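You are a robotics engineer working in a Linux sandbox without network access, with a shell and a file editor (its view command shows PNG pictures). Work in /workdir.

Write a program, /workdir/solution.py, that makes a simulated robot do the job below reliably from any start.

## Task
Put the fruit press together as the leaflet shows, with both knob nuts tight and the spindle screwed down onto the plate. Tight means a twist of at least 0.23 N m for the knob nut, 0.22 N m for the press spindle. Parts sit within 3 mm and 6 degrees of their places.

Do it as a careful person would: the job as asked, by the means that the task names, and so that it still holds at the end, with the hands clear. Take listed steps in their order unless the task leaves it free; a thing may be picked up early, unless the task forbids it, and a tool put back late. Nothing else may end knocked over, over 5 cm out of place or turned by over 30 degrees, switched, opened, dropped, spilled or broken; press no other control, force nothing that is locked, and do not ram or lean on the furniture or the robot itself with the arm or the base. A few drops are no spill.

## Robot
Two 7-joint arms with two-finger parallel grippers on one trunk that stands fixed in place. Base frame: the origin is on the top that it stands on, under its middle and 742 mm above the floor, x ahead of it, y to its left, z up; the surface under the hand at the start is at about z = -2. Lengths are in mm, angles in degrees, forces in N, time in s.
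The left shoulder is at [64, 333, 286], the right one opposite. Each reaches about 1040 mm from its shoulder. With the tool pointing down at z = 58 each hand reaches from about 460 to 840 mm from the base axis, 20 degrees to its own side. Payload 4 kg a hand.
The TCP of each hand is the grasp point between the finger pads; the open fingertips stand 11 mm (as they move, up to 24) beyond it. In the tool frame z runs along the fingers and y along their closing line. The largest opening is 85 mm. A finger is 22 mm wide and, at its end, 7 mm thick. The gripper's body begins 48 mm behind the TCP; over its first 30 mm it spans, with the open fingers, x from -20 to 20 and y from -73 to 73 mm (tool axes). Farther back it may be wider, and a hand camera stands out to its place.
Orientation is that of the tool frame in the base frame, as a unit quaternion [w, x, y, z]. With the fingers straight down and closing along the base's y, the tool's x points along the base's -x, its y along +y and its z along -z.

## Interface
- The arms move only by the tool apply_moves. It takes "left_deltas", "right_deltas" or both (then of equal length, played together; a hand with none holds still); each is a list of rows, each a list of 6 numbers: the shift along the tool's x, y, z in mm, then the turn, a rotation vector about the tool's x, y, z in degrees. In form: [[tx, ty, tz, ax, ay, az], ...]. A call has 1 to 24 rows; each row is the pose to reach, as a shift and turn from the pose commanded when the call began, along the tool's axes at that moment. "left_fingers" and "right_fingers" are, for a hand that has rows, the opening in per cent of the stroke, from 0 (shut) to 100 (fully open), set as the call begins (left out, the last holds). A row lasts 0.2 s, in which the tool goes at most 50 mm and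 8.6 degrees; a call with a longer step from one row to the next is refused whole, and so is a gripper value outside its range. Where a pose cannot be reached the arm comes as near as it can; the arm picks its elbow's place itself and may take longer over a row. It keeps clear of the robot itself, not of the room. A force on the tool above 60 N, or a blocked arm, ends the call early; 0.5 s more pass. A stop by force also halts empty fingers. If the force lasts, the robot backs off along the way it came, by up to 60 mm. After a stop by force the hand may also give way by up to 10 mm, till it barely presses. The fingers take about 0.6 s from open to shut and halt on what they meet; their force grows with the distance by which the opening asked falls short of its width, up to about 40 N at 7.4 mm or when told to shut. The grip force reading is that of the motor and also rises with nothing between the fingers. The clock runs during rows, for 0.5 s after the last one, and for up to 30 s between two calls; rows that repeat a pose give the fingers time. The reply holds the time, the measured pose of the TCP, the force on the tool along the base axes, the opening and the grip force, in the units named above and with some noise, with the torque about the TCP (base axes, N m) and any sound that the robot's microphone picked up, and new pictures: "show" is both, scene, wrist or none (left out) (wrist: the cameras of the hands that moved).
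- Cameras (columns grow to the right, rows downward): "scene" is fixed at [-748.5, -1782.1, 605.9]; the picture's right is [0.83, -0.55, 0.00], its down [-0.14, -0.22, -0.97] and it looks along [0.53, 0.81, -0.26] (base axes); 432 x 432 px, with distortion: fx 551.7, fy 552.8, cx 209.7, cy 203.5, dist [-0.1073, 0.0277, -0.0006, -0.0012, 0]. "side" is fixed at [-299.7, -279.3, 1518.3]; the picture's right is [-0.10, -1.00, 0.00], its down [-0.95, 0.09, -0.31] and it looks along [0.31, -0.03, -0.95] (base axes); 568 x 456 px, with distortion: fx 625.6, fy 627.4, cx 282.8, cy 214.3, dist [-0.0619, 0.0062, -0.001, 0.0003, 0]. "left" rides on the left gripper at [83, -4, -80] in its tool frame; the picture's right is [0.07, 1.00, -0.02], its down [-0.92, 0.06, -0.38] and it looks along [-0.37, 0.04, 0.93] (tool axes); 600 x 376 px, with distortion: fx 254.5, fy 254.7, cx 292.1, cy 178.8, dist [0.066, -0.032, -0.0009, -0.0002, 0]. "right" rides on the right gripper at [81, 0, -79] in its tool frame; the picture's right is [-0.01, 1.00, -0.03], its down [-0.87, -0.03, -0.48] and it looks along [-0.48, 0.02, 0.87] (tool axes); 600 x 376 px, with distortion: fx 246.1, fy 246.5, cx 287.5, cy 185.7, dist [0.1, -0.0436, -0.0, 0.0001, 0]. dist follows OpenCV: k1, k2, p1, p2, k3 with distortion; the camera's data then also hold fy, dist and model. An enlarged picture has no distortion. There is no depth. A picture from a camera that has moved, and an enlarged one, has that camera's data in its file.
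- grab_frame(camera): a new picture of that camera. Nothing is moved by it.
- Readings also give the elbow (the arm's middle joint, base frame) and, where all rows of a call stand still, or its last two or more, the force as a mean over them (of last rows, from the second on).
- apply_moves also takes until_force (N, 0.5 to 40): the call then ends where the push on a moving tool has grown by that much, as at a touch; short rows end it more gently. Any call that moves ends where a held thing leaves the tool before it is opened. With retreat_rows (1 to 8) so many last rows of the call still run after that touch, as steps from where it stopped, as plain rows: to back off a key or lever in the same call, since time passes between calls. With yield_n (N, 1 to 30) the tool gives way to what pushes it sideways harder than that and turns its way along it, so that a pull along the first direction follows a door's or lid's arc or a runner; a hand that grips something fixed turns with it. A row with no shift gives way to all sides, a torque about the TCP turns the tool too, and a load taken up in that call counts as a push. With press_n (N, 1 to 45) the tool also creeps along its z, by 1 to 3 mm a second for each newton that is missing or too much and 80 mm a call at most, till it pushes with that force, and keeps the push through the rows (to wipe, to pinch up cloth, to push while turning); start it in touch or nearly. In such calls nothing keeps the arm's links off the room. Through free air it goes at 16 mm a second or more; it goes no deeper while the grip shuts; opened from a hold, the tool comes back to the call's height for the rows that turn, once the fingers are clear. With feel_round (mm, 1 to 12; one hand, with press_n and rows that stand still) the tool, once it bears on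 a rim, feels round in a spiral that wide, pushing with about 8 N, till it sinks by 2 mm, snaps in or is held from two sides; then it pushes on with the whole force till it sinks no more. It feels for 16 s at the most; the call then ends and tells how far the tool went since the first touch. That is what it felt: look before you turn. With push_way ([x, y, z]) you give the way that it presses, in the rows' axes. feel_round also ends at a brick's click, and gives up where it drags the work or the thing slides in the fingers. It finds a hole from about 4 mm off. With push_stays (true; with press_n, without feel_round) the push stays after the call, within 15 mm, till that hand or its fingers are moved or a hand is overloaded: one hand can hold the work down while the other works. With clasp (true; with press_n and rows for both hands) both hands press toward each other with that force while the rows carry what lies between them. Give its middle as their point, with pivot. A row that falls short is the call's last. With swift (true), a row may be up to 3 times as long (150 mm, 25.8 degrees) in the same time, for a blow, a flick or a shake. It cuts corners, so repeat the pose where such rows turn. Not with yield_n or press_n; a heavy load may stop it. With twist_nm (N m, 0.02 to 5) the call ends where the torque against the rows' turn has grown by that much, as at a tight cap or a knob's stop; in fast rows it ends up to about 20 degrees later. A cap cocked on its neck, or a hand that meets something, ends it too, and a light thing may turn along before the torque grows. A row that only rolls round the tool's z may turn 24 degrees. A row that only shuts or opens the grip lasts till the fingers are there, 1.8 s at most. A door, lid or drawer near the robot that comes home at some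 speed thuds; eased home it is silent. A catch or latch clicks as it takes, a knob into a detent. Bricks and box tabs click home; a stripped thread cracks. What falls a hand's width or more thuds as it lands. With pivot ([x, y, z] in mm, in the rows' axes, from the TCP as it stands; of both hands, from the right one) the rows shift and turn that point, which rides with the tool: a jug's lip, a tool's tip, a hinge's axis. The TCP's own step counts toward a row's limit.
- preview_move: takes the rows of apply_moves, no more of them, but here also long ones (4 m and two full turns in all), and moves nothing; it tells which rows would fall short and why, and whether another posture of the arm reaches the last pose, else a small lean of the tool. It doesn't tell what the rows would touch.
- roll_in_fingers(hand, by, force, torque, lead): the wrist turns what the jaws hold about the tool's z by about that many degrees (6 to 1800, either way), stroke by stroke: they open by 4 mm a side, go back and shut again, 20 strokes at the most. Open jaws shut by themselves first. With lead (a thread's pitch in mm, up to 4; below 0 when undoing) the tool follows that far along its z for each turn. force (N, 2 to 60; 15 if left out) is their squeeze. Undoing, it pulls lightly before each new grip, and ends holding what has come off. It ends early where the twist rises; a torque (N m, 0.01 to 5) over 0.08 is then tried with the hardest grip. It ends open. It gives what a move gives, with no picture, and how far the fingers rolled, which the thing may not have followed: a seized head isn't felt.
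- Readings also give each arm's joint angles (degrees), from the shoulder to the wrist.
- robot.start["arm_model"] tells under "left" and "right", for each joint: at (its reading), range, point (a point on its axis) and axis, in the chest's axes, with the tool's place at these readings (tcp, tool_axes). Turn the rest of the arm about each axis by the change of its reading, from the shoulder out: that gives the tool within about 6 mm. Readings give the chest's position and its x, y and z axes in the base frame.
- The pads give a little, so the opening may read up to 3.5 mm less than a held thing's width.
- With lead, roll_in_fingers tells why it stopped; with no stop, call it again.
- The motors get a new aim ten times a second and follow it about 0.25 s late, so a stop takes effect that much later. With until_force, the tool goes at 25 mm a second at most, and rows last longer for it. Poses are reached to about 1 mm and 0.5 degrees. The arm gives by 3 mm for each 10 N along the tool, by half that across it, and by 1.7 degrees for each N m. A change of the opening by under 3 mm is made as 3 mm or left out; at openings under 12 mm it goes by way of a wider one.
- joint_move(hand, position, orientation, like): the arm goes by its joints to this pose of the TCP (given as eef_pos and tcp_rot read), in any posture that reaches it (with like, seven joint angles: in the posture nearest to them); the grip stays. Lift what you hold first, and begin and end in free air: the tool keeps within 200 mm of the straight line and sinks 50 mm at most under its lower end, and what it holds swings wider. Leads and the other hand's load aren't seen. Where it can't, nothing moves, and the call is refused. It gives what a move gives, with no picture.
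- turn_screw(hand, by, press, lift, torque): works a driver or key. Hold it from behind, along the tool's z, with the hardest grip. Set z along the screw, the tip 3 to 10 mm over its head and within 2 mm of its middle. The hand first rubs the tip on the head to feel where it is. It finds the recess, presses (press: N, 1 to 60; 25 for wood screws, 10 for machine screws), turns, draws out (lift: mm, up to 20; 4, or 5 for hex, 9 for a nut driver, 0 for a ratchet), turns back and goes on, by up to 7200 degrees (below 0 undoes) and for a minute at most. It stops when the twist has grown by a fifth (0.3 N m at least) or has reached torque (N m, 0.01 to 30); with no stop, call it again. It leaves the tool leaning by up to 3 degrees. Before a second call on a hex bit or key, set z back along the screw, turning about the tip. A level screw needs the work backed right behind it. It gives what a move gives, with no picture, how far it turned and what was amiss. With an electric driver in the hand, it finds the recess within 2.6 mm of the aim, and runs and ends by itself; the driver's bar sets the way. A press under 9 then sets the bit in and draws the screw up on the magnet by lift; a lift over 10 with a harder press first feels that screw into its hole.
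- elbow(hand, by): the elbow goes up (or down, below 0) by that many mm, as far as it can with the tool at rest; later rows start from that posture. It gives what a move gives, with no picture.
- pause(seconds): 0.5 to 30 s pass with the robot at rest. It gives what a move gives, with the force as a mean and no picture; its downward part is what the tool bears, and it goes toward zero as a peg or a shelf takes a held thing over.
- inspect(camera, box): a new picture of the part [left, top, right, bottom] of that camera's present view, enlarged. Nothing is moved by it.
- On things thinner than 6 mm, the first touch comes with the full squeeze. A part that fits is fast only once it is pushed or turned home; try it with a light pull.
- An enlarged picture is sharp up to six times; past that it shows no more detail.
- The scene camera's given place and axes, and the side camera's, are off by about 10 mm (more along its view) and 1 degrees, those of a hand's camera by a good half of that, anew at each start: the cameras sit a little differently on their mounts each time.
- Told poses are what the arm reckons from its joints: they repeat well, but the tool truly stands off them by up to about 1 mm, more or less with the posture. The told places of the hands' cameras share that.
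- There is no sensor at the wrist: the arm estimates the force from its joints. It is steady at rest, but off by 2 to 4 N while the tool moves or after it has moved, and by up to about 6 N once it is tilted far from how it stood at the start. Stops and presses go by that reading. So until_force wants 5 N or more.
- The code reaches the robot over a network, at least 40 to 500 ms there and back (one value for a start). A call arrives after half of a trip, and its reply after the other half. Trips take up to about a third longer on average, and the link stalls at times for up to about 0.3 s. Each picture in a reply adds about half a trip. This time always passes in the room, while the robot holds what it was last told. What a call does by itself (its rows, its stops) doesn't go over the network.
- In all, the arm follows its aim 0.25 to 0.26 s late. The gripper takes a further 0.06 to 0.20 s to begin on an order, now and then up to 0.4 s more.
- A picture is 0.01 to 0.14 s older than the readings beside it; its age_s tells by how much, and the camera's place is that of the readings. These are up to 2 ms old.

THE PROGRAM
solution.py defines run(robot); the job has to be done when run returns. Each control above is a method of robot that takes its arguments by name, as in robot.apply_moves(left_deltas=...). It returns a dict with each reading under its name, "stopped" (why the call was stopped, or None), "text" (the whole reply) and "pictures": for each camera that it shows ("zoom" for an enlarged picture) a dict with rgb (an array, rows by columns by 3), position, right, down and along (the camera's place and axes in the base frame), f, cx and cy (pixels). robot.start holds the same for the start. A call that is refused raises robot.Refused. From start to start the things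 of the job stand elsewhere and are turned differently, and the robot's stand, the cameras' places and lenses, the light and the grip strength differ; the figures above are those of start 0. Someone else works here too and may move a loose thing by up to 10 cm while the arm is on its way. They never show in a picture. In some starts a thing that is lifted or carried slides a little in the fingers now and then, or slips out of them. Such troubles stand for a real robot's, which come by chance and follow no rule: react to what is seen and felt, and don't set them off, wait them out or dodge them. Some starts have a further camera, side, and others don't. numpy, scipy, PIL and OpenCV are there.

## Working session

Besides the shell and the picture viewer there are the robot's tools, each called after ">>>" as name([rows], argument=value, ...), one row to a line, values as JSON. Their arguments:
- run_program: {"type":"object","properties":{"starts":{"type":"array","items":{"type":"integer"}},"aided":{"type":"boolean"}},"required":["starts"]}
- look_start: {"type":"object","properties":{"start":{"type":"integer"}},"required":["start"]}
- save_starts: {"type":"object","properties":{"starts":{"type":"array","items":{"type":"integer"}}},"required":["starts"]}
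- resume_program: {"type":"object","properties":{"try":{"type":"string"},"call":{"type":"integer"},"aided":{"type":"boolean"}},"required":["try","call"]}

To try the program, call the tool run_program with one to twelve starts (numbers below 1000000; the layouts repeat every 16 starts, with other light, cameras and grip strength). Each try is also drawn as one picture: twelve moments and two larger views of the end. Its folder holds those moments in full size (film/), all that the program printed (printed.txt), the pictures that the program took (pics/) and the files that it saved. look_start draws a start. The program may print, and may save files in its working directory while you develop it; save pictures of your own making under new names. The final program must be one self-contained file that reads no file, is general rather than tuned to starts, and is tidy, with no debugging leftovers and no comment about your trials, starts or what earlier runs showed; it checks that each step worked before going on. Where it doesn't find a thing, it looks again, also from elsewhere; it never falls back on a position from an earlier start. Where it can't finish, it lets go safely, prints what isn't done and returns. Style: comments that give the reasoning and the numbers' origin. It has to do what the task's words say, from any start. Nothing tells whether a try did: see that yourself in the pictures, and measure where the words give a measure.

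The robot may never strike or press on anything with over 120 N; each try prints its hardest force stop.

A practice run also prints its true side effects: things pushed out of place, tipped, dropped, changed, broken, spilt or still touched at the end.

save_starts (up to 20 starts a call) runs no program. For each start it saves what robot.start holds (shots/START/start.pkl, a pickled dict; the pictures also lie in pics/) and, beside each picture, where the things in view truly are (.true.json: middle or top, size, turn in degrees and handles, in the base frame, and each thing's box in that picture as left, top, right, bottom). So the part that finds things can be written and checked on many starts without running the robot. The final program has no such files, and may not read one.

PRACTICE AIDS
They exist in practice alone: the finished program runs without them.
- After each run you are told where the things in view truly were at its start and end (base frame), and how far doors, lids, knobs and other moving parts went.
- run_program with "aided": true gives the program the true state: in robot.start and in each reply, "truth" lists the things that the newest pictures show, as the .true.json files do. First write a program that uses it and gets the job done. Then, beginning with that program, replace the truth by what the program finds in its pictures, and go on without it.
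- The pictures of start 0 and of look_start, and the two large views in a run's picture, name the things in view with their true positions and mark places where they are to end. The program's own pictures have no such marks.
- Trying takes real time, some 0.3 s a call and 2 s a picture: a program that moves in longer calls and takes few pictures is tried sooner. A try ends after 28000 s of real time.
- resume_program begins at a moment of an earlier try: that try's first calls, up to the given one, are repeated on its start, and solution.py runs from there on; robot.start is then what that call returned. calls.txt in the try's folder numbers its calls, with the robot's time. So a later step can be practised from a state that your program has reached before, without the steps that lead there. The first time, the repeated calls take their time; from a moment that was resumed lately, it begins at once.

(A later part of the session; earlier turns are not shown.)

```bash
cd /workdir && cat src/90_job.py
```

```text
# ------------------------------------------------------------------------------ fitting

# A Place tells which arms may set a thing at a pose. On its way down the thing meets its
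# counterpart `gate` above that pose. A loose counterpart, the `guide`, is looked at again at the
# last moment. The fingers let go `short` above the pose, after a clockwise turn by `stroke`.
Place = namedtuple("Place", "arms pose gate guide short stroke", defaults=(0, None, 0, 0))
Plan = namedtuple("Plan", "cost arm grip goal")


class Fitter(Bench):
    """Takes things, sets them in and screws them tight."""

    HOVER = 70  # from this far above a grip the camera sees the thing between the fingers
    TOUCH = 12  # N; three times the error of the force reading
    TIGHT = 0.5  # N m; twice what is asked, as a single reading errs by up to 0.2

    def __init__(self, robot):
        super().__init__(robot)
        self.tried = Counter()

    @staticmethod
    def approach(thing, arm, grip):
        """Grips from much the same side count as one when it comes to trying another."""
        return thing, arm, round((thing.pose @ grip.pose).yaw / 60) % 6

    def plans(self, thing, place, ghosts=()):
        """All ways to take a thing and set it at a place, best first."""
        turns = range(0, 360, 360 // thing.symmetry if thing.symmetry and not place.stroke else 20)
        plans = []
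        for arm in place.arms:
            obstacles, known = self.obstacles(arm, thing), {}

            def setting(pose, opening):
                key = tuple(np.round(np.r_[pose.p, 100 * pose.R[:, 0]]))
                if key not in known:
                    known[key] = self.effort(arm, pose, opening, max(place.gate + 25, self.HOVER), [*obstacles, *ghosts])
                return known[key]
            for grip in thing.grips():
                start = thing.pose @ grip.pose
                taking = (self.effort(arm, start, grip.opening, max(thing.rise + 30, self.HOVER), obstacles) + grip.cost
                          + 4 * self.tried[self.approach(thing, arm, grip)] + 7 * self.arms.index(arm))
                for goal in map(place.pose.spun, turns if taking < np.inf else ()):
                    cost = taking + max(setting(goal.raised(place.short).spun(-angle) @ grip.pose, grip.opening)
                                        for angle in range(0, place.stroke + 1, 20))
                    if cost < np.inf:
                        spin = abs(arm.joints(goal.raised(place.short) @ grip.pose)[6] - arm.joints(start)[6])
                        plans.append(Plan(cost + spin / 200, arm, grip, goal))
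        return sorted(plans, key=lambda plan: plan.cost)

    def take(self, thing, plan):
        arm, grip = plan.arm, plan.grip
        self.tried[self.approach(thing, arm, grip)] += 1
        self.travel(arm, (thing.pose @ grip.pose).raised(self.HOVER), grip.opening)
        for reach, height in ((8, 38), (3, 0)):
            if not self.confirm(arm, thing, reach):
                self.refind(arm, thing)
                raise Trouble(f"the {thing.name} had to be looked for")
            arm.go((thing.pose @ grip.pose).raised(height), 5, until_force=self.TOUCH)
        arm.trim(thing.pose @ grip.pose, 0.8)
        arm.shut(thing, grip)
        arm.load, arm.grip, arm.hold, thing.stood = thing, grip, arm.pose.inverse() @ thing.pose, thing.pose
        arm.go(arm.aim.raised(thing.rise + 30), 10)
        self.confirm_hold(arm)

    def put(self, arm, place):
        """Sets the load in and lets go. If it catches on a rim, it is lifted and tried again,
        first as it is then seen, next a little to each side."""
        thing, guide = arm.load, place.guide or Thing(Pose())
        seat = guide.pose.inverse() @ place.pose

        def above(height, offset=(0, 0, 0)):
            return (guide.pose @ seat @ Pose(offset)).raised(height) @ arm.hold.inverse()
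        self.travel(arm, above(place.gate + 25))
        self.confirm_hold(arm)
        for offset in [np.zeros(3)] * 2 + [thing.play * heading(angle) for angle in (0, 180, 90, 270)]:
            arm.go(above(place.gate + 4), 6)
            if place.guide:
                self.confirm(arm, guide)
            self.confirm_hold(arm)
            arm.trim(above(place.gate + 4, offset))
            if (self.catch if place.stroke else self.sink)(arm, place._replace(pose=guide.pose @ seat)):
                self.release(arm, arm.grip.opening)
                thing.pose = upright((*(guide.pose @ seat).p[:2], thing.pose.p[2] if place.stroke else
                                      (guide.pose @ seat).p[2]), thing.pose.yaw)
                return
        raise Trouble(f"the {thing.name} doesn't go in")

    def sink(self, arm, place):
        """Lowers the load till it bears on something; True if that is as deep as it should be."""
        def height():
            return arm.load.pose.p[2] - place.pose.p[2] - place.short
        arm.follow(arm.way(arm.aim.raised(-height() - 5), 3), until_force=self.TOUCH)
        if height() < 4:
            self.confirm_hold(arm)  # it might have stayed on the rim while the fingers slid on
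        return height() < 4

    def catch(self, arm, place):
        """Drops a thread into its lead-in and turns it under a light push; True if it then
        holds against a pull."""
        thing, start = arm.load, arm.aim
        push = dict(press_n=8, push_way=(-arm.aim.R[2]).tolist())
        arm.follow([arm.aim] * (10 + int(place.gate)), **push)
        if thing.pose.p[2] > place.pose.p[2] + max(place.gate / 2, 2.2):
            arm.go(start, 4)
            return False
        axis, step = Pose(place.pose.p), 20 if start.lean > 179.9 else 8
        turns = [axis.spun(-angle) @ axis.inverse() for angle in np.linspace(0, place.stroke, 2 + place.stroke // step)]
        arm.follow([about @ arm.aim for about in turns[1:]], **push)
        # The push has left the robot's aim about 3 mm too deep, so 8 mm up pull with some 15 N.
        depth = arm.pose.p[2]
        arm.follow([arm.aim.raised(z) for z in (2, 4, 6, 8, 8, 8)])
        if arm.pose.p[2] < depth + 2:
            return True
        arm.go(turns[-1] @ start, 4)
        arm.follow([about @ start for about in turns[::-1]])
        return False

    def release(self, arm, opening):
        arm.load = None
        arm.set_fingers(opening)
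        arm.go(arm.aim.raised(self.HOVER), 12)

    def stopovers(self, thing):
        """Places to set a thing down meanwhile. A stave stands only in the rack. The table is
        known to be bare only between the parts of the kit and right beside the thing."""
        if isinstance(thing, (Stave, Spindle)):
            seats = [other.stood for other in self.things if type(other) is type(thing)
                     and self.vacant(other.stood.p, *(t for t in self.things if type(t) is not type(thing)))]
            return [Place(self.arms, seat.spun(angle), thing.rise - 10) for seat in [thing.pose] + seats for angle in (0, 180)]
        grid = self.chart.points(self.table)[::8, ::8].reshape(-1, 3)
        grid = grid[(Delaunay(np.array(self.spread)[:, :2]).find_simplex(grid[:, :2]) >= 0)
                    | (np.linalg.norm(grid - thing.pose.p, axis=1) < 60)]
        options = []
        for yaw in range(0, 360 // thing.symmetry, 30) if thing.symmetry else [0]:
            cover = grid[:, None] + upright((0, 0, 0), yaw)(np.vstack([thing.rims() * (k, k, 0) for k in (0, 0.5, 1)])[::2])
            room = np.min([other.distance(cover).min(1) for other in self.obstacles(self.arms[0], thing)], axis=0)
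            worth = np.minimum(room, 40) - np.abs(np.linalg.norm(grid - self.arms[0].foot, axis=1) - 420) / 10
            options += [(worth[i], upright(grid[i], yaw)) for i in np.flatnonzero(room > 8)]
        return [Place(self.arms, pose) for _, pose in sorted(options, key=lambda option: -option[0])]

    def carry(self, thing, place):
        """Brings a thing to a place, by way of a stopover if no grip suits both ends."""
        plans = self.plans(thing, place)
        for stopover in () if plans else self.stopovers(thing):
            if self.plans(thing, stopover) and self.plans(type(thing)(stopover.pose, self.scale), place):
                self.carry(thing, stopover)
                plans = self.plans(thing, place)
                break
        if not plans:
            raise Trouble(f"no grip on the {thing.name} suits its place")
        self.take(thing, plans[0])
        self.put(plans[0].arm, place._replace(pose=plans[0].goal))
        return plans[0].arm

    def install(self, thing, place):
        """Brings a thing to its place, unless it is already there, and sees that it sits there."""
        if np.linalg.norm((thing.pose.p - place.pose.p)[:2]) > 15:
            arm = self.carry(thing, place)
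        else:
            arm, thing.pose = self.arms[0], upright(place.pose.p, thing.pose.yaw)
            self.travel(arm, self.lookouts(arm, thing.pose.p + thing.height * UP, 260)[0], STROKE)
        if not self.confirm(arm, thing, 4):
            raise Trouble(f"the {thing.name} isn't seen in its place")

    def tighten(self, thing, seat):
        """Screws a caught thread down to the height `seat` in half turns, and tight."""
        arm, pitch, idle = self.arms[0], thing.PITCH * self.scale, []
        grip = min(thing.grips(), key=lambda grip: (grip.cost, abs(grip.pose.yaw)))
        azimuth = bearing(thing.pose.p - arm.foot)
        for stroke in range(30):
            # Each stroke ends with the camera a quarter turn clockwise from the arm's plane.
            angle = 150 + wrap(thing.pose.yaw - azimuth - 60, 180) if thing.symmetry or stroke else 180
            thing.pose = upright(thing.pose.p, azimuth - 90 + angle)
            # A stop comes 0.25 s late, so the last stretch is turned slowly. Rolling makes the
            # elbow drift, and only rolling back at the same rate undoes that.
            step = 22.5 if thing.pose.p[2] - pitch * angle / 360 > seat + 1.5 else 5
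            if stroke == 0 or abs(arm.angles[2]) > 135:
                self.travel(arm, (thing.pose @ grip.pose).raised(38), grip.opening)
            else:
                arm.roll(30 - (thing.pose.yaw - arm.aim.yaw + 30) % 360, step)
            pose, seen = self.measure(arm, thing, (0, 0, 1.5, 0, 0, 3 * bool(thing.symmetry)), 4)
            if seen > self.SEEN:
                thing.pose = pose
            arm.go(thing.pose @ grip.pose, 6)
            idle.append(arm.torque[2])
            arm.shut(thing, grip)
            start = arm.pose.yaw
            tight = arm.roll(angle, step, pitch, twist_nm=0.4) and self.bites(arm, np.mean(idle))
            turned = (start - arm.pose.yaw + 30) % 360 - 30
            thing.pose = thing.pose.spun(-turned).raised(-pitch * turned / 360)
            if tight:
                self.release(arm, grip.opening)
                if thing.pose.p[2] > seat + 3:
                    raise Trouble(f"the {thing.name} is fast {thing.pose.p[2] - seat:.0f} mm above its seat")
                return
            arm.set_fingers(grip.opening)
            if thing.DUCK:
                arm.go(arm.aim.raised(thing.DUCK), 16)
        raise Trouble(f"the {thing.name} doesn't come tight")

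    def bites(self, arm, idle):
        """Turns on in small steps; True once the twist has come up to TIGHT."""
        for _ in range(10):
            arm.follow([arm.aim @ upright((0, 0, 0), 2)] * 2)
            if arm.torque[2] - idle > self.TIGHT:
                return True
        return False

    def recover(self):
        """Puts back what a hand still holds, and brings the hands up into free air."""
        for arm in self.arms:
            try:
                if arm.load:
                    arm.go(arm.aim.raised(30), 6)
                    self.put(arm, Place([arm], arm.load.stood, arm.load.rise - 10))
                elif not arm.parked:
                    arm.set_fingers(max(arm.opening + 8, 20))
                    if arm.strain(arm.aim.raised(self.HOVER)) < np.inf and arm.aim.p[2] < 300:
                        arm.go(arm.aim.raised(self.HOVER), 12)
            except (Trouble, self.robot.Refused) as trouble:
                print(f"While backing off: {trouble}")


# ------------------------------------------------------------------------------ the job

class Job(Fitter):
    """The leaflet's steps. Each may be called again after it has run into trouble."""

    # The slot at the tab comes first. Those next to the posts follow while there is still
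    # room for the fingers beside them.
    SLOTS = (0, 90, 270, 180, 45, 315, 135, 225)

    def steps(self):
        return [("finding the parts", self.lay_out), ("the stave ring", self.set_ring),
                *[(f"stave {number + 1}", partial(self.set_stave, number)) for number in range(8)],
                ("the hoop", self.set_hoop), ("the plate", self.set_plate), ("the beam", self.set_beam),
                *[(f"knob nut {number + 1}", partial(self.set_nut, number)) for number in range(2)],
                ("the spindle", self.set_spindle)]

    def lay_out(self):
        self.survey()
        self.ring, self.beam, self.plate, self.hoop, rack, block = map(self.find, (Ring, Beam, Plate, Hoop, Rack, Block))
        self.staves = [Stave(rack.at(*seat), self.scale) for seat in Rack.SEATS]
        self.things += self.staves
        self.nuts = [self.find(Nut), self.find(Nut)]
        self.spindle = self.find(Spindle, lambda points: block.distance(points) < -32 * self.scale, 6)
        self.spread = [thing.pose.p for thing in self.things[1:]]
        self.find_leaflet()
        self.gauge_posts()

    def gauge_posts(self):
        """The two studs fix the press's place far better than its outline does."""
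        arm = self.arms[0]
        for pose in self.lookouts(arm, self.press.pose.p, 400):
            self.travel(arm, pose, STROKE)
            if self.confirm(arm, self.press, 8):
                break
        else:
            raise Trouble("the press base isn't where it seemed to be")
        self.studs = [Stud(self.press.at(0, y, Press.STUD), self.scale) for y in Press.POSTS]
        for stud in self.studs:
            if not self.pinpoint(stud, lambda yaw: Pose(stud.pose.p + 35 * UP, hand_axes(yaw))):
                raise Trouble("a post's stud isn't seen")
        first, second = (stud.pose.p for stud in self.studs)
        print('studs', first, second, np.linalg.norm(second - first) - np.ptp(Press.POSTS) * self.scale, self.table, self.scale)
        if abs(np.linalg.norm(second - first) - np.ptp(Press.POSTS) * self.scale) > 2.5:
            raise Trouble("the studs don't seem to be as far apart as the beam's holes")
        self.press.pose = upright((first + second) / 2 - Press.STUD * self.scale * UP, bearing(second - first) - 90)

    def on_axis(self, z, gate, **more):
        """A place on the press's axis. Only the main arm has measured where that is."""
        return Place(self.arms[:1], self.press.at(z=z), gate * self.scale, **more)

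    def slot(self, angle):
        pose = self.ring.at(*Ring.SLOTS * heading(angle)[:2], Ring.TOP - Stave.TENON, angle)
        return Place(self.arms, pose, Stave.TENON * self.scale, self.ring)

    def set_ring(self):
        self.install(self.ring, self.on_axis(Press.FLOOR, Press.RIM - Press.FLOOR))
        self.sort_staves()

    def sort_staves(self):
        """Shares the staves out to the slots so that the wrists have the easiest time."""
        ghosts = [Stave(self.slot(angle).pose, self.scale) for angle in self.SLOTS]
        costs = [[min([plan.cost for plan in self.plans(stave, self.slot(angle), ghosts[:number])], default=500 - 20 * number)
                  for stave in self.staves] for number, angle in enumerate(self.SLOTS)]
        self.staves = [self.staves[index] for index in linear_sum_assignment(costs)[1]]

    def set_stave(self, number):
        self.install(self.staves[number], self.slot(self.SLOTS[number]))

    def set_hoop(self):
        """The fingers meet the staves' tops before the hoop is down, so it slides the rest of
        the way. It is then patted down and nudged to the middle as needed."""
        arm, hoop, seat = self.arms[0], self.hoop, self.press.at(z=Press.FLOOR + 90)
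        if np.linalg.norm((hoop.pose.p - seat.p)[:2]) > 15:
            self.carry(hoop, Place(self.arms, self.ring.at(z=90), 35 * self.scale, self.ring, 24.5 * self.scale))
        for _ in range(6):
            hoop.pose = Pose((*hoop.pose.p[:2], seat.p[2]))
            seen = self.pinpoint(hoop, partial(arm.facing, seat.p, 240))
            off = hoop.pose.p - seat.p
            print('hoop', seen, off)
            if not seen or off[2] > 1.7:
                self.pat_hoop(arm, seat)
            elif np.linalg.norm(off[:2]) > 1.6:
                self.nudge_hoop(arm, seat, bearing(off))
            else:
                return
        raise Trouble("the hoop doesn't settle on the staves' shoulders")

    def pat_hoop(self, arm, seat):
        """Pushes the hoop down in four gaps between the staves, where its rim lies open. With
        the hand at 45 degrees to them, one corner of the shut fingertips points into each."""
        gaps = self.ring.pose.yaw + 22.5 + np.array([0, 180, 90, 270])
        yaw = min(gaps + 45, key=lambda yaw: arm.strain(Pose(seat.p, hand_axes(yaw))))
        top = np.r_[self.hoop.pose.p[:2], seat.p[2] + self.hoop.height + fingertip(0)]
        for number, gap in enumerate(gaps):
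            corner = turn(z=yaw) @ (np.sign(heading(gap - yaw)) * (11, 7, 0))
            pose = Pose(top + 56.5 * self.scale * heading(gap) + corner, hand_axes(yaw))
            if number == 0:
                self.travel(arm, pose.raised(self.HOVER), 0)
            arm.go(pose.raised(40), 30)
            arm.follow(arm.way(pose.raised(-3), 3), until_force=self.TOUCH)
            print('pat', arm.pose.p - pose.p)
            arm.go(pose.raised(40), 15)

    def nudge_hoop(self, arm, seat, side):
        """Pushes the hoop inward from that side, with the narrow flank of the shut fingers."""
        point = seat.p + (Hoop.OUTER * self.scale + 11) * heading(side) + (12 + fingertip(0)) * UP
        pose = min((Pose(point, hand_axes(side + half)) for half in (0, 180)), key=arm.strain)
        self.travel(arm, pose.shifted(6 * heading(side)).raised(self.HOVER), 0)
        arm.go(pose.shifted(6 * heading(side)), 5, until_force=self.TOUCH)
        arm.follow(arm.way(pose, 1) + [pose] * 2, until_force=self.TOUCH)
        arm.follow([pose.shifted(5 * heading(side)).raised(z) for z in (0, 0, 10, 30, 50, 70)])

    def set_plate(self):
        """The plate has play in the basket, so it is set again until it is under the spindle."""
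        arm, place = self.arms[0], self.on_axis(Press.FLOOR + Ring.TOP, Stave.TOP - Stave.TENON)
        for _ in range(4):
            if np.linalg.norm((self.plate.pose.p - place.pose.p)[:2]) < 15:
                self.plate.pose = Pose((*self.plate.pose.p[:2], place.pose.p[2]))
                seen = self.pinpoint(self.plate, partial(arm.facing, place.pose.p, 300))
                print('plate', seen, self.plate.pose.p - place.pose.p)
                if seen and np.linalg.norm((self.plate.pose.p - place.pose.p)[:2]) < 1.7:
                    return
            self.carry(self.plate, place)
        raise Trouble("the plate doesn't stay in the basket's middle")

    def set_beam(self):
        self.install(self.beam, self.on_axis(Press.SHOULDER, Press.STUD - Press.SHOULDER))

    def screw(self, thing, mouth, seat):
        """Starts a thread at its mouth, unless it is already there, and runs it down to a seat."""
        lead_in = thing.LEAD_IN * self.scale
        if np.linalg.norm((thing.pose.p - mouth.p)[:2]) > 1 or thing.pose.p[2] < seat.p[2] - 10:
            self.carry(thing, Place(self.arms[:1], mouth.raised(-lead_in), lead_in, stroke=180))
        self.tighten(thing, seat.p[2])

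    def set_nut(self, number):
        self.screw(self.nuts[number], self.studs[number].pose, self.press.at(z=Press.SHOULDER + Beam.TOP))

    def set_spindle(self):
        self.screw(self.spindle, self.press.at(z=Press.SHOULDER + Beam.BUSH),
                   self.press.at(z=Press.FLOOR + Ring.TOP + Plate.TOP))

    def work(self, name, step):
        """Tries a step up to six times; True once it has worked."""
        for _ in range(6):
            try:
                step()
                return True
            except (Trouble, self.robot.Refused) as trouble:
                print(f"Trouble with {name}: {trouble}")
                self.recover()
        return False


def run(robot):
    job = Job(robot)
    steps = job.steps()
    while steps and job.work(*steps[0]):
        del steps[0]
    job.recover()
    print("Not done: " + ", ".join(name for name, _ in steps) if steps else "The press is put together and tight.")
```

```bash
cd /workdir && cat src/10_geometry.py src/20_view.py src/30_edges.py src/40_search.py src/50_hand.py
```

```text
from collections import Counter, namedtuple
from functools import lru_cache, partial
from itertools import product

import cv2
import numpy as np
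from scipy import fft
from scipy.ndimage import gaussian_filter
from scipy.optimize import least_squares, linear_sum_assignment
from scipy.spatial import Delaunay
from scipy.spatial.transform import Rotation

UP = np.array([0.0, 0.0, 1.0])


class Trouble(Exception):
    """A step did not work; the message tells what was seen or felt."""


# ------------------------------------------------------------------------------ geometry

def wrap(angle, period=360.0):
    return (angle + period / 2) % period - period / 2


def unit(v):
    return v / np.maximum(np.linalg.norm(v, axis=-1, keepdims=True), 1e-9)


def bearing(v):
    return float(np.degrees(np.arctan2(v[1], v[0])))


def heading(angle):
    return np.array([np.cos(np.radians(angle)), np.sin(np.radians(angle)), 0.0])


def turn(x=0.0, y=0.0, z=0.0):
    """The matrix of a rotation vector given in degrees."""
    return cv2.Rodrigues(np.radians(np.array([x, y, z], float)))[0]


def turn_vector(matrix):
    return Rotation.from_matrix(matrix).as_rotvec(degrees=True)


class Pose:
    """A place and its axes; `a @ b` chains two poses, `a(points)` maps points."""

    def __init__(self, p=(0, 0, 0), R=np.eye(3)):
        self.p, self.R = np.array(p, float), np.array(R, float)

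    def __matmul__(self, other):
        return Pose(self(other.p), self.R @ other.R)

    def __call__(self, points):
        return np.asarray(points, float) @ self.R.T + self.p

    def inverse(self):
        return Pose(-self.R.T @ self.p, self.R.T)

    def shifted(self, by):
        return Pose(self.p + by, self.R)

    def raised(self, by):
        return self.shifted(by * UP)

    def spun(self, angle):
        """The same place, turned about the vertical."""
        return Pose(self.p, turn(z=angle) @ self.R)

    @property
    def yaw(self):
        return bearing(self.R[:, 0])

    @property
    def lean(self):
        """The angle between the z axis and the upward vertical."""
        return float(np.degrees(np.arccos(np.clip(self.R[2, 2], -1, 1))))


def upright(p, yaw=0.0):
    return Pose(p, turn(z=yaw))


# ------------------------------------------------------------------------------ pictures

class View:
    """A hand camera's picture. `mount` is the correction to the camera's told pose."""

    def __init__(self, picture, mount, tool):
        self.rgb = np.asarray(picture["rgb"], np.uint8)
        axes = np.array([picture["right"], picture["down"], picture["along"]], float).T
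        self.told = Pose(picture["position"], Rotation.from_matrix(axes).as_matrix())
        self.eye = self.told @ mount
        self.tool = tool
        self.f = np.array([picture["f"], picture.get("fy", picture["f"])], float)
        # cx and cy count from the picture's corner, array indices from a pixel's middle.
        self.centre = np.array([picture["cx"], picture["cy"]], float) - 0.5
        self.dist = np.array(picture.get("dist", np.zeros(5)), float)
        self.size = np.array(self.rgb.shape[1::-1])

    def project(self, points):
        v = (np.asarray(points, float) - self.eye.p) @ self.eye.R
        n = v[..., :2] / np.maximum(v[..., 2:], 1.0)
        if self.dist.any():
            k1, k2, p1, p2, _ = self.dist
            x, y = np.clip(n[..., 0], -2, 2), np.clip(n[..., 1], -2, 2)
            r2 = np.minimum(x * x + y * y, 3.0)  # the polynomial folds back outside the picture
            n = n * (1 + k1 * r2 + k2 * r2 * r2)[..., None] + np.stack(
                [2 * p1 * x * y + p2 * (r2 + 2 * x * x), p1 * (r2 + 2 * y * y) + 2 * p2 * x * y], -1)
        return n * self.f + self.centre

    def contains(self, pixels, border=0.0):
        return ((pixels >= border) & (pixels <= self.size - 1 - border)).all(-1)

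    def rays(self, pixels):
        """Unit directions of pixels, in the camera's own axes."""
        matrix = np.array([[self.f[0], 0, self.centre[0]], [0, self.f[1], self.centre[1]], [0, 0, 1]])
        flat = cv2.undistortPoints(np.reshape(pixels, (-1, 1, 2)).astype(float), matrix, self.dist)
        return unit(np.c_[flat[:, 0], np.ones(len(flat))])

    def colours(self, pixels):
        """The colours at a two-dimensional array of pixels."""
        return cv2.remap(self.rgb.astype(np.float32), pixels.astype(np.float32), None,
                         cv2.INTER_LINEAR, borderMode=cv2.BORDER_REPLICATE)

    def fingers(self):
        """Mask of the open fingers, from their stated size with 10 mm to spare."""
        mask = np.zeros(self.rgb.shape[:2], np.uint8)
        for side in (-1, 1):
            corners = [(x, side * y, z) for x in (-21, 21) for y, z in ((33, 21), (66, 21), (0, -45), (95, -45))]
            hull = cv2.convexHull(self.project(self.tool(corners)).astype(np.int32))
            cv2.fillConvexPoly(mask, hull, 1)
        return mask


def calibrate(views):
    """The mount correction under which rays to the same landmarks meet best.

    Returns it with the number of landmark pairs that agree with it."""
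    sift = cv2.SIFT_create(nfeatures=900, contrastThreshold=0.02, enable_precise_upscale=True)
    marks = []
    for view in views:
        points, looks = sift.detectAndCompute(cv2.cvtColor(view.rgb, cv2.COLOR_RGB2GRAY), 1 - view.fingers())
        if len(points) >= 10:
            marks.append((view, view.rays(np.array([k.pt for k in points])), looks))

    def gaps(mount, pair):
        """The angle (mrad) by which each two rays miss one plane, and whether they converge."""
        first, second, a, b = pair
        first, second = first.told @ mount, second.told @ mount
        a, b, base = a @ first.R.T, b @ second.R.T, second.p - first.p
        na, nb = np.cross(base, a), np.cross(base, b)
        return 1000 * (na * b).sum(1) / np.sqrt((na * na + nb * nb).sum(1)), (a - b) @ base > 0

    pairs = []
    for i, (first, a, looks_a) in enumerate(marks):
        for second, b, looks_b in marks[:i]:
            found = np.array([(m.queryIdx, m.trainIdx) for m, n in cv2.BFMatcher().knnMatch(looks_a, looks_b, k=2)
                              if m.distance < 0.8 * n.distance], int).reshape(-1, 2)
            gap, ahead = gaps(Pose(), (first, second, a[found[:, 0]], b[found[:, 1]]))
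            found = found[ahead & (np.abs(gap) < 60)]  # the told mount explains no larger miss
            if len(found) >= 8 and np.linalg.norm(first.told.p - second.told.p) > 30:
                pairs.append((first, second, a[found[:, 0]], b[found[:, 1]]))

    def misses(x):
        mount = Pose(x[:3], turn(*x[3:]))
        return np.concatenate([gaps(mount, pair)[0] for pair in pairs] + [x / 10])

    x = np.zeros(6)
    for softness in (10, 3, 1):  # one pixel is about 4 mrad
        x = least_squares(misses, x, loss="cauchy", f_scale=softness, xtol=1e-4).x
    return Pose(x[:3], turn(*x[3:])), int((np.abs(misses(x)) < 3).sum())


# ------------------------------------------------------------------------------ outlines
# An outline is an array with one row for each sample: its point, its direction and a cue.
# The inside lies to the left of the direction, and the cue holds the weights of red, green
# and blue by which the inside exceeds the outside. Differences survive any colour cast.

BRIGHT = np.array([0.4, 0.4, 0.4])
DARK = -BRIGHT
WARM = np.array([1.0, 0.0, -1.0])
RED = np.array([1.0, -1.0, 0.0])
YELLOW = np.array([0.0, 1.0, -1.0])
ANY = np.zeros(3)


def edge(points, directions, cue):
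    return np.c_[points, unit(directions), np.tile(cue, (len(points), 1))]


def line(a, b, cue, step=3.0):
    a, b = np.array(a, float), np.array(b, float)
    count = max(2, int(round(np.linalg.norm(b - a) / step)))
    share = (np.arange(count)[:, None] + 0.75) / (count + 0.5)
    return edge(a + share * (b - a), np.tile(b - a, (count, 1)), cue)


def polygon(corners, cue, step=3.0):
    corners = np.array(corners, float)
    return np.vstack([line(a, b, cue, step) for a, b in zip(corners, np.roll(corners, -1, 0))])


def rectangle(centre, length, width, cue, yaw=0.0, step=3.0):
    corners = np.array([(1, 1, 0), (-1, 1, 0), (-1, -1, 0), (1, -1, 0)]) * (length / 2, width / 2, 0)
    return polygon(upright(centre, yaw)(corners), cue, step)


def arc(centre, radius, cue, middle=0.0, span=360.0, count=36):
    a = np.radians(middle + span * ((np.arange(count) + 0.5) / count - 0.5))
    return edge(centre + radius * np.c_[np.cos(a), np.sin(a), 0 * a], np.c_[-np.sin(a), np.cos(a), 0 * a], cue)


def rod(a, b, radius, eye, cue, step=3.0):
    """The two flanks that a cylinder from a to b shows to the eye."""
    a, b = np.array(a, float), np.array(b, float)
    side = np.cross(b - a, eye - a)
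    side = unit(side) * radius / np.sqrt(max(0.5, 1 - (radius * np.linalg.norm(b - a)) ** 2 / (side @ side + 1e-9)))
    return np.vstack([line(a + side, b + side, cue, step), line(b - side, a - side, cue, step)])


def solid(sections, eye, cue, step=2.0):
    """The silhouette and the sharp creases of a body lofted through level polygons."""
    faces = [sections[0][::-1], sections[-1]] + [
        np.array([lower[i - 1], lower[i], upper[i], upper[i - 1]])
        for lower, upper in zip(sections, sections[1:]) for i in range(len(lower))]
    normals = {}
    for face in faces:
        area = np.cross(face, np.roll(face, -1, 0)).sum(0)
        if np.linalg.norm(area) > 1:
            normals.update({(tuple(a), tuple(b)): unit(area) for a, b in zip(face, np.roll(face, -1, 0))})
    lines = []
    for (a, b), normal in normals.items():
        beyond = normals.get((b, a), normal)
        if normal @ (eye - a) > 0 >= beyond @ (eye - a):
            lines.append(line(a, b, cue, step if a[2] == b[2] else 2 * step))
        elif normal @ (eye - a) > 0 and normal @ beyond < 0.7 and a < b:
            lines.append(line(a, b, ANY, step if a[2] == b[2] else 2 * step))
    return np.vstack(lines)


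def moved(outline, pose, scale=1.0):
    return np.c_[pose(scale * outline[:, :3]), outline[:, 3:6] @ pose.R.T, outline[:, 6:]]


def edges_near(view, outline, reach):
    """Searches `reach` mm to both sides of each sample for colour steps that suit its cue.

    Gives the samples' pixels, their outward normals in mm per pixel, and the offsets (mm)
    and strengths (0 to 1) of the best steps."""
    pixels = view.project(outline[:, :3])
    along = unit(view.project(outline[:, :3] + 0.1 * outline[:, 3:6]) - pixels)
    out = np.c_[-along[:, 1], along[:, 0]]
    per_mm = view.f[0] / np.maximum((outline[:, :3] - view.eye.p) @ view.eye.R[:, 2], 30)
    spacing = np.maximum(0.5, reach * per_mm / 24)
    across = spacing[:, None, None] * np.arange(-28, 29)[:, None] * out[:, None]
    strip = pixels[:, None, None] + np.array([-2.4, -1.2, 0, 1.2, 2.4])[:, None, None] * along[:, None, None]
    profile = view.colours((strip + across[:, None]).reshape(len(pixels), -1, 2))
    profile = cv2.GaussianBlur(profile.reshape(len(pixels), 5, -1, 3).mean(1), (7, 1), 1.3)
    drop = profile[:, :-4] - profile[:, 4:]
    cue = outline[:, None, 6:]
    step = np.where(cue.any(-1), (drop * cue).sum(-1), 0.7 * np.linalg.norm(drop, axis=-1))
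    before, here, after = step[:, :-2], step[:, 1:-1], step[:, 2:]
    place = np.arange(-25, 26) + 0.5 * (before - after) / np.minimum(before - 2 * here + after, -1e-6)
    # Steps under 3 grey levels are grain; from about 20 on, one is as good as another.
    height = np.where((here > before) & (here >= after), np.maximum(here - 3, 0), 0)
    height *= view.contains(pixels, 4)[:, None]
    best = np.argsort(-height, axis=1)[:, :4]
    height, place = np.take_along_axis(height, best, 1), np.take_along_axis(place, best, 1)
    strength = height / (0.5 * height + 0.5 * height[:, :1] + 6)
    return pixels, out / per_mm[:, None], np.clip(place, -26, 26) * (spacing / per_mm)[:, None], strength


def settle(trace, views, spread, reach, fine=0.3):
    """Finds the x for which the outlines trace(x, view) lie on the edges of all views.

    `spread` is how far each entry of x may be from zero. The tolerance shrinks from `reach`
    to `fine` mm, so that the outline as a whole decides which edges are its own. Returns x
    and, for each view, the support (0 to 1) of each sample, NaN where it is out of sight."""
    spread = np.array(spread, float)
    x = np.zeros(len(spread))
    for width in (reach, max(reach / 3, 4 * fine)):
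        slopes, offsets, strengths, seen = [], [], [], []
        for view in views:
            pixels, out, offset, strength = edges_near(view, trace(x, view), width)
            slopes.append(np.stack([100 * ((view.project(trace(x + nudge, view)[:, :3]) - pixels) * out).sum(1)
                                    for nudge in np.diag(spread / 100)], 1))
            offsets.append(offset)
            strengths.append(strength)
            seen.append(view.contains(pixels, 4))
        slope, offset, strength = np.vstack(slopes), np.vstack(offsets), np.vstack(strengths)
        so_far, change = x / np.maximum(spread, 1e-9), np.zeros(len(x))
        for tolerance in np.r_[np.geomspace(width / 2, fine, 16), [fine] * 4]:
            miss = offset - (slope @ change)[:, None]
            pull = strength * np.exp(-0.5 * (miss / tolerance) ** 2)
            share = pull / (pull.sum(1, keepdims=True) + 0.3)
            # Neighbouring samples err alike, so five of them count as one against the spread.
            weighted = slope.T / (5 * tolerance ** 2)
            change += np.linalg.solve((weighted * share.sum(1)) @ slope + np.eye(len(x)),
                                      weighted @ (share * miss).sum(1) - so_far - change)
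        x = x + change * spread
    support = np.where(np.concatenate(seen), (strength * (np.abs(miss) < 2 * fine)).max(1) > 0.3, np.nan)
    return x, np.split(support, np.cumsum([len(s) for s in seen])[:-1])


def weakest(view, outline, support):
    """The share of an outline that is supported, in the direction where it is least.

    A plain mean would be content with a long part that has slid along its length."""
    along = unit(view.project(outline[:, :3] + 0.1 * outline[:, 3:6]) - view.project(outline[:, :3]))
    weights = (along @ np.array([heading(a)[:2] for a in range(0, 180, 15)]).T) ** 2
    return float((np.nan_to_num(support) @ weights / (weights.sum(0) + 1)).min())


# ------------------------------------------------------------------------------ searching

class Chart:
    """Several views laid onto level planes. Edges that lie in a plane add up there, while
    those above or below it fall on a different cell in each view and fade."""

    CELL = 2.0  # mm; about one pixel of a camera half a metre up

    def __init__(self, views, low, high):
        self.low = np.array(low[:2], float)
        self.size = tuple(fft.next_fast_len(int(n)) for n in (np.array(high[:2]) - self.low) / self.CELL)
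        self.sheets, self.layers = [], {}
        for view in views:
            lens = np.array([[view.f[0], 0, view.centre[0]], [0, view.f[1], view.centre[1]], [0, 0, 1]])
            columns, rows = np.meshgrid(*map(np.arange, view.size))
            rays = unit(np.dstack([columns, rows, np.ones_like(rows)]) @ np.linalg.inv(lens).T)
            clear = cv2.erode(cv2.undistort(1 - view.fingers(), lens, view.dist), np.ones((7, 7)), borderValue=0)
            # A view counts by its pixels per square millimetre of the plane.
            weight = clear * np.maximum(-rays @ view.eye.R[2], 0) ** 3 * (view.f[0] / view.eye.p[2]) ** 2
            rgb = cv2.undistort(view.rgb, lens, view.dist).astype(np.float32)
            self.sheets.append((lens @ view.eye.R.T, view.eye.p, rgb, weight.astype(np.float32)))

    def points(self, z):
        columns, rows = np.meshgrid(*map(np.arange, self.size))
        return np.dstack([columns, rows, 0 * rows]) * self.CELL + np.r_[self.low, z]

    def steps(self, z, cue):
        """For each view, its steps in the plane z (complex, at most 1 long) and their weight."""
        for camera, eye, rgb, weight in self.sheets:
            plane = camera @ np.c_[self.CELL * np.eye(3)[:, :2], np.r_[self.low, z] - eye]
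            shade, weight = (cv2.warpPerspective(sheet, plane, self.size, flags=cv2.INTER_LINEAR | cv2.WARP_INVERSE_MAP)
                             for sheet in (rgb @ np.float32(cue), weight))
            step = cv2.Sobel(shade, -1, 1, 0, scale=0.25) + 1j * cv2.Sobel(shade, -1, 0, 1, scale=0.25)
            yield step / (np.abs(step) + 12), weight  # 12 grey levels count half

    def layer(self, z, cue):
        """The spectrum of all views' mean step."""
        if (z, cue) not in self.layers:
            total, weights = 0, 0.05
            for step, weight in self.steps(z, cue):
                total, weights = total + step * weight, weights + weight
            self.layers[z, cue] = fft.fft2(gaussian_filter(total / weights, 1.0))
        return self.layers[z, cue]

    def seek(self, outline, foot, scale, yaws, count=1, where=None):
        """The `count` best places of an upright outline, as (score, pose), best first.

        `where` tells for an array of points whether it may stand there."""
        outline = outline[outline[:, 6:].any(1)]
        kinds, kind = np.unique(np.c_[outline[:, 2].round(), outline[:, 6:]], axis=0, return_inverse=True)
        best, best_yaw = np.full(self.size[::-1], -1.0), np.zeros(self.size[::-1])
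        for yaw in yaws:
            turned, spectrum = moved(outline, upright((0, 0, 0), yaw), scale), 0
            for number, (z, *cue) in enumerate(kinds):
                samples = turned[kind.ravel() == number]
                stamp = np.zeros(best.shape, np.complex64)
                column, row = np.round(samples[:, :2] / self.CELL).astype(int).T
                np.add.at(stamp, (row, column), 1j * (samples[:, 3] + 1j * samples[:, 4]))
                spectrum = spectrum + self.layer(foot + scale * z, tuple(cue)) * fft.fft2(stamp).conj()
            score = fft.ifft2(spectrum).real / len(outline)
            best_yaw[score > best] = yaw
            best = np.maximum(best, score)
        found, points = [], self.points(foot)
        if where:
            best[~where(points)] = -1
        for _ in range(count):
            _, score, _, cell = cv2.minMaxLoc(best)
            found.append((score, upright(points[cell[::-1]], best_yaw[cell[::-1]])))
            cv2.circle(best, cell, 15, -1, -1)
        return found


# ------------------------------------------------------------------------------ the hand

STROKE = 85.0


def hand_axes(yaw, tilt=0.0):
    """Fingers down and the camera on the side `yaw`; a tilt above zero raises the camera.

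    The tilt is about the closing line, so the pads stay parallel to upright faces."""
    return turn(z=yaw) @ np.diag([1.0, -1.0, -1.0]) @ turn(y=tilt)


def fingertip(opening):
    """How far the tips stand beyond the TCP: an arc through the stated 11 and 24 mm."""
    return np.sqrt(57.5 ** 2 - (opening / 2 - 5.7) ** 2) - 33.1


def beads(a, b, radius, xs=(0,)):
    """Overlapping spheres (x, y, z, radius) from a to b, repeated at each offset in xs."""
    count = 2 + int(np.linalg.norm(np.subtract(b, a)) / (1.3 * radius))
    return [(p[0] + x, p[1], p[2], radius) for p in np.linspace(a, b, count) for x in xs]


@lru_cache(maxsize=None)
def finger_spheres(opening):
    """The fingers in the tool's frame, as one hand's camera shows those of the other."""
    y, z = opening / 2, fingertip(opening)
    finger = np.array(beads((0, y + 3.7, z - 3.5), (0, y + 3.7, z - 35), 3.9, (-7.3, 0, 7.3))  # pad
                      + beads((0, y + 9, z - 11), (0, y + 9, z - 35), 5, (-3, 3))  # its backing
                      + beads((0, y + 7.5, z - 44), (0, 13, -78), 6.5, (-13, 0, 13))  # inner link
                      + beads((0, y + 14, z - 46), (0, y + 25, z - 51), 6.5, (-7, 7))  # knuckle
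                      + beads((0, y + 25, z - 51), (0, 56 + y / 7, -64 - y / 2), 8, (-3, 3)))  # outer link
    return np.vstack([finger, finger * (1, -1, 1, 1)])


PALM = np.array(beads((0, -22, -70), (0, 22, -70), 21) + beads((0, -22, -90), (0, 22, -90), 21)
                + beads((0, 0, -130), (0, 0, -310), 45)  # coupling and wrist
                + beads((80, -6, -98), (80, 6, -98), 19) + beads((52, -4, -112), (52, 4, -112), 13)  # camera
                + beads((-42, -6, -97), (-42, 6, -97), 14)  # the box opposite it
                + beads((55, -18, -178), (55, 18, -178), 28))  # the housing above it


def fingertip_offset(views):
    """By how much the open fingertips seem out of place, in the tool's frame.

    Far landmarks fix a camera's axes well, but its place only to a millimetre or two."""
    y, z = STROKE / 2 + 0.15, fingertip(STROKE)
    edges = np.array([[(-11, y, z - 30), (-11, y, z - 10)], [(-3, y, z), (9, y, z)],
                      [(11, y + 0.5, z), (11, y + 6.5, z)], [(11, y + 7.5, z - 2), (11, y + 7.5, z - 11)]])
    outline = np.vstack([line(b, a, DARK, 1) for a, b in edges] + [line(a, b, DARK, 1) for a, b in edges * (1, -1, 1)])
    return settle(lambda x, view: moved(outline, view.tool @ Pose(x)), views, (2, 2, 2), 4)[0]
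```

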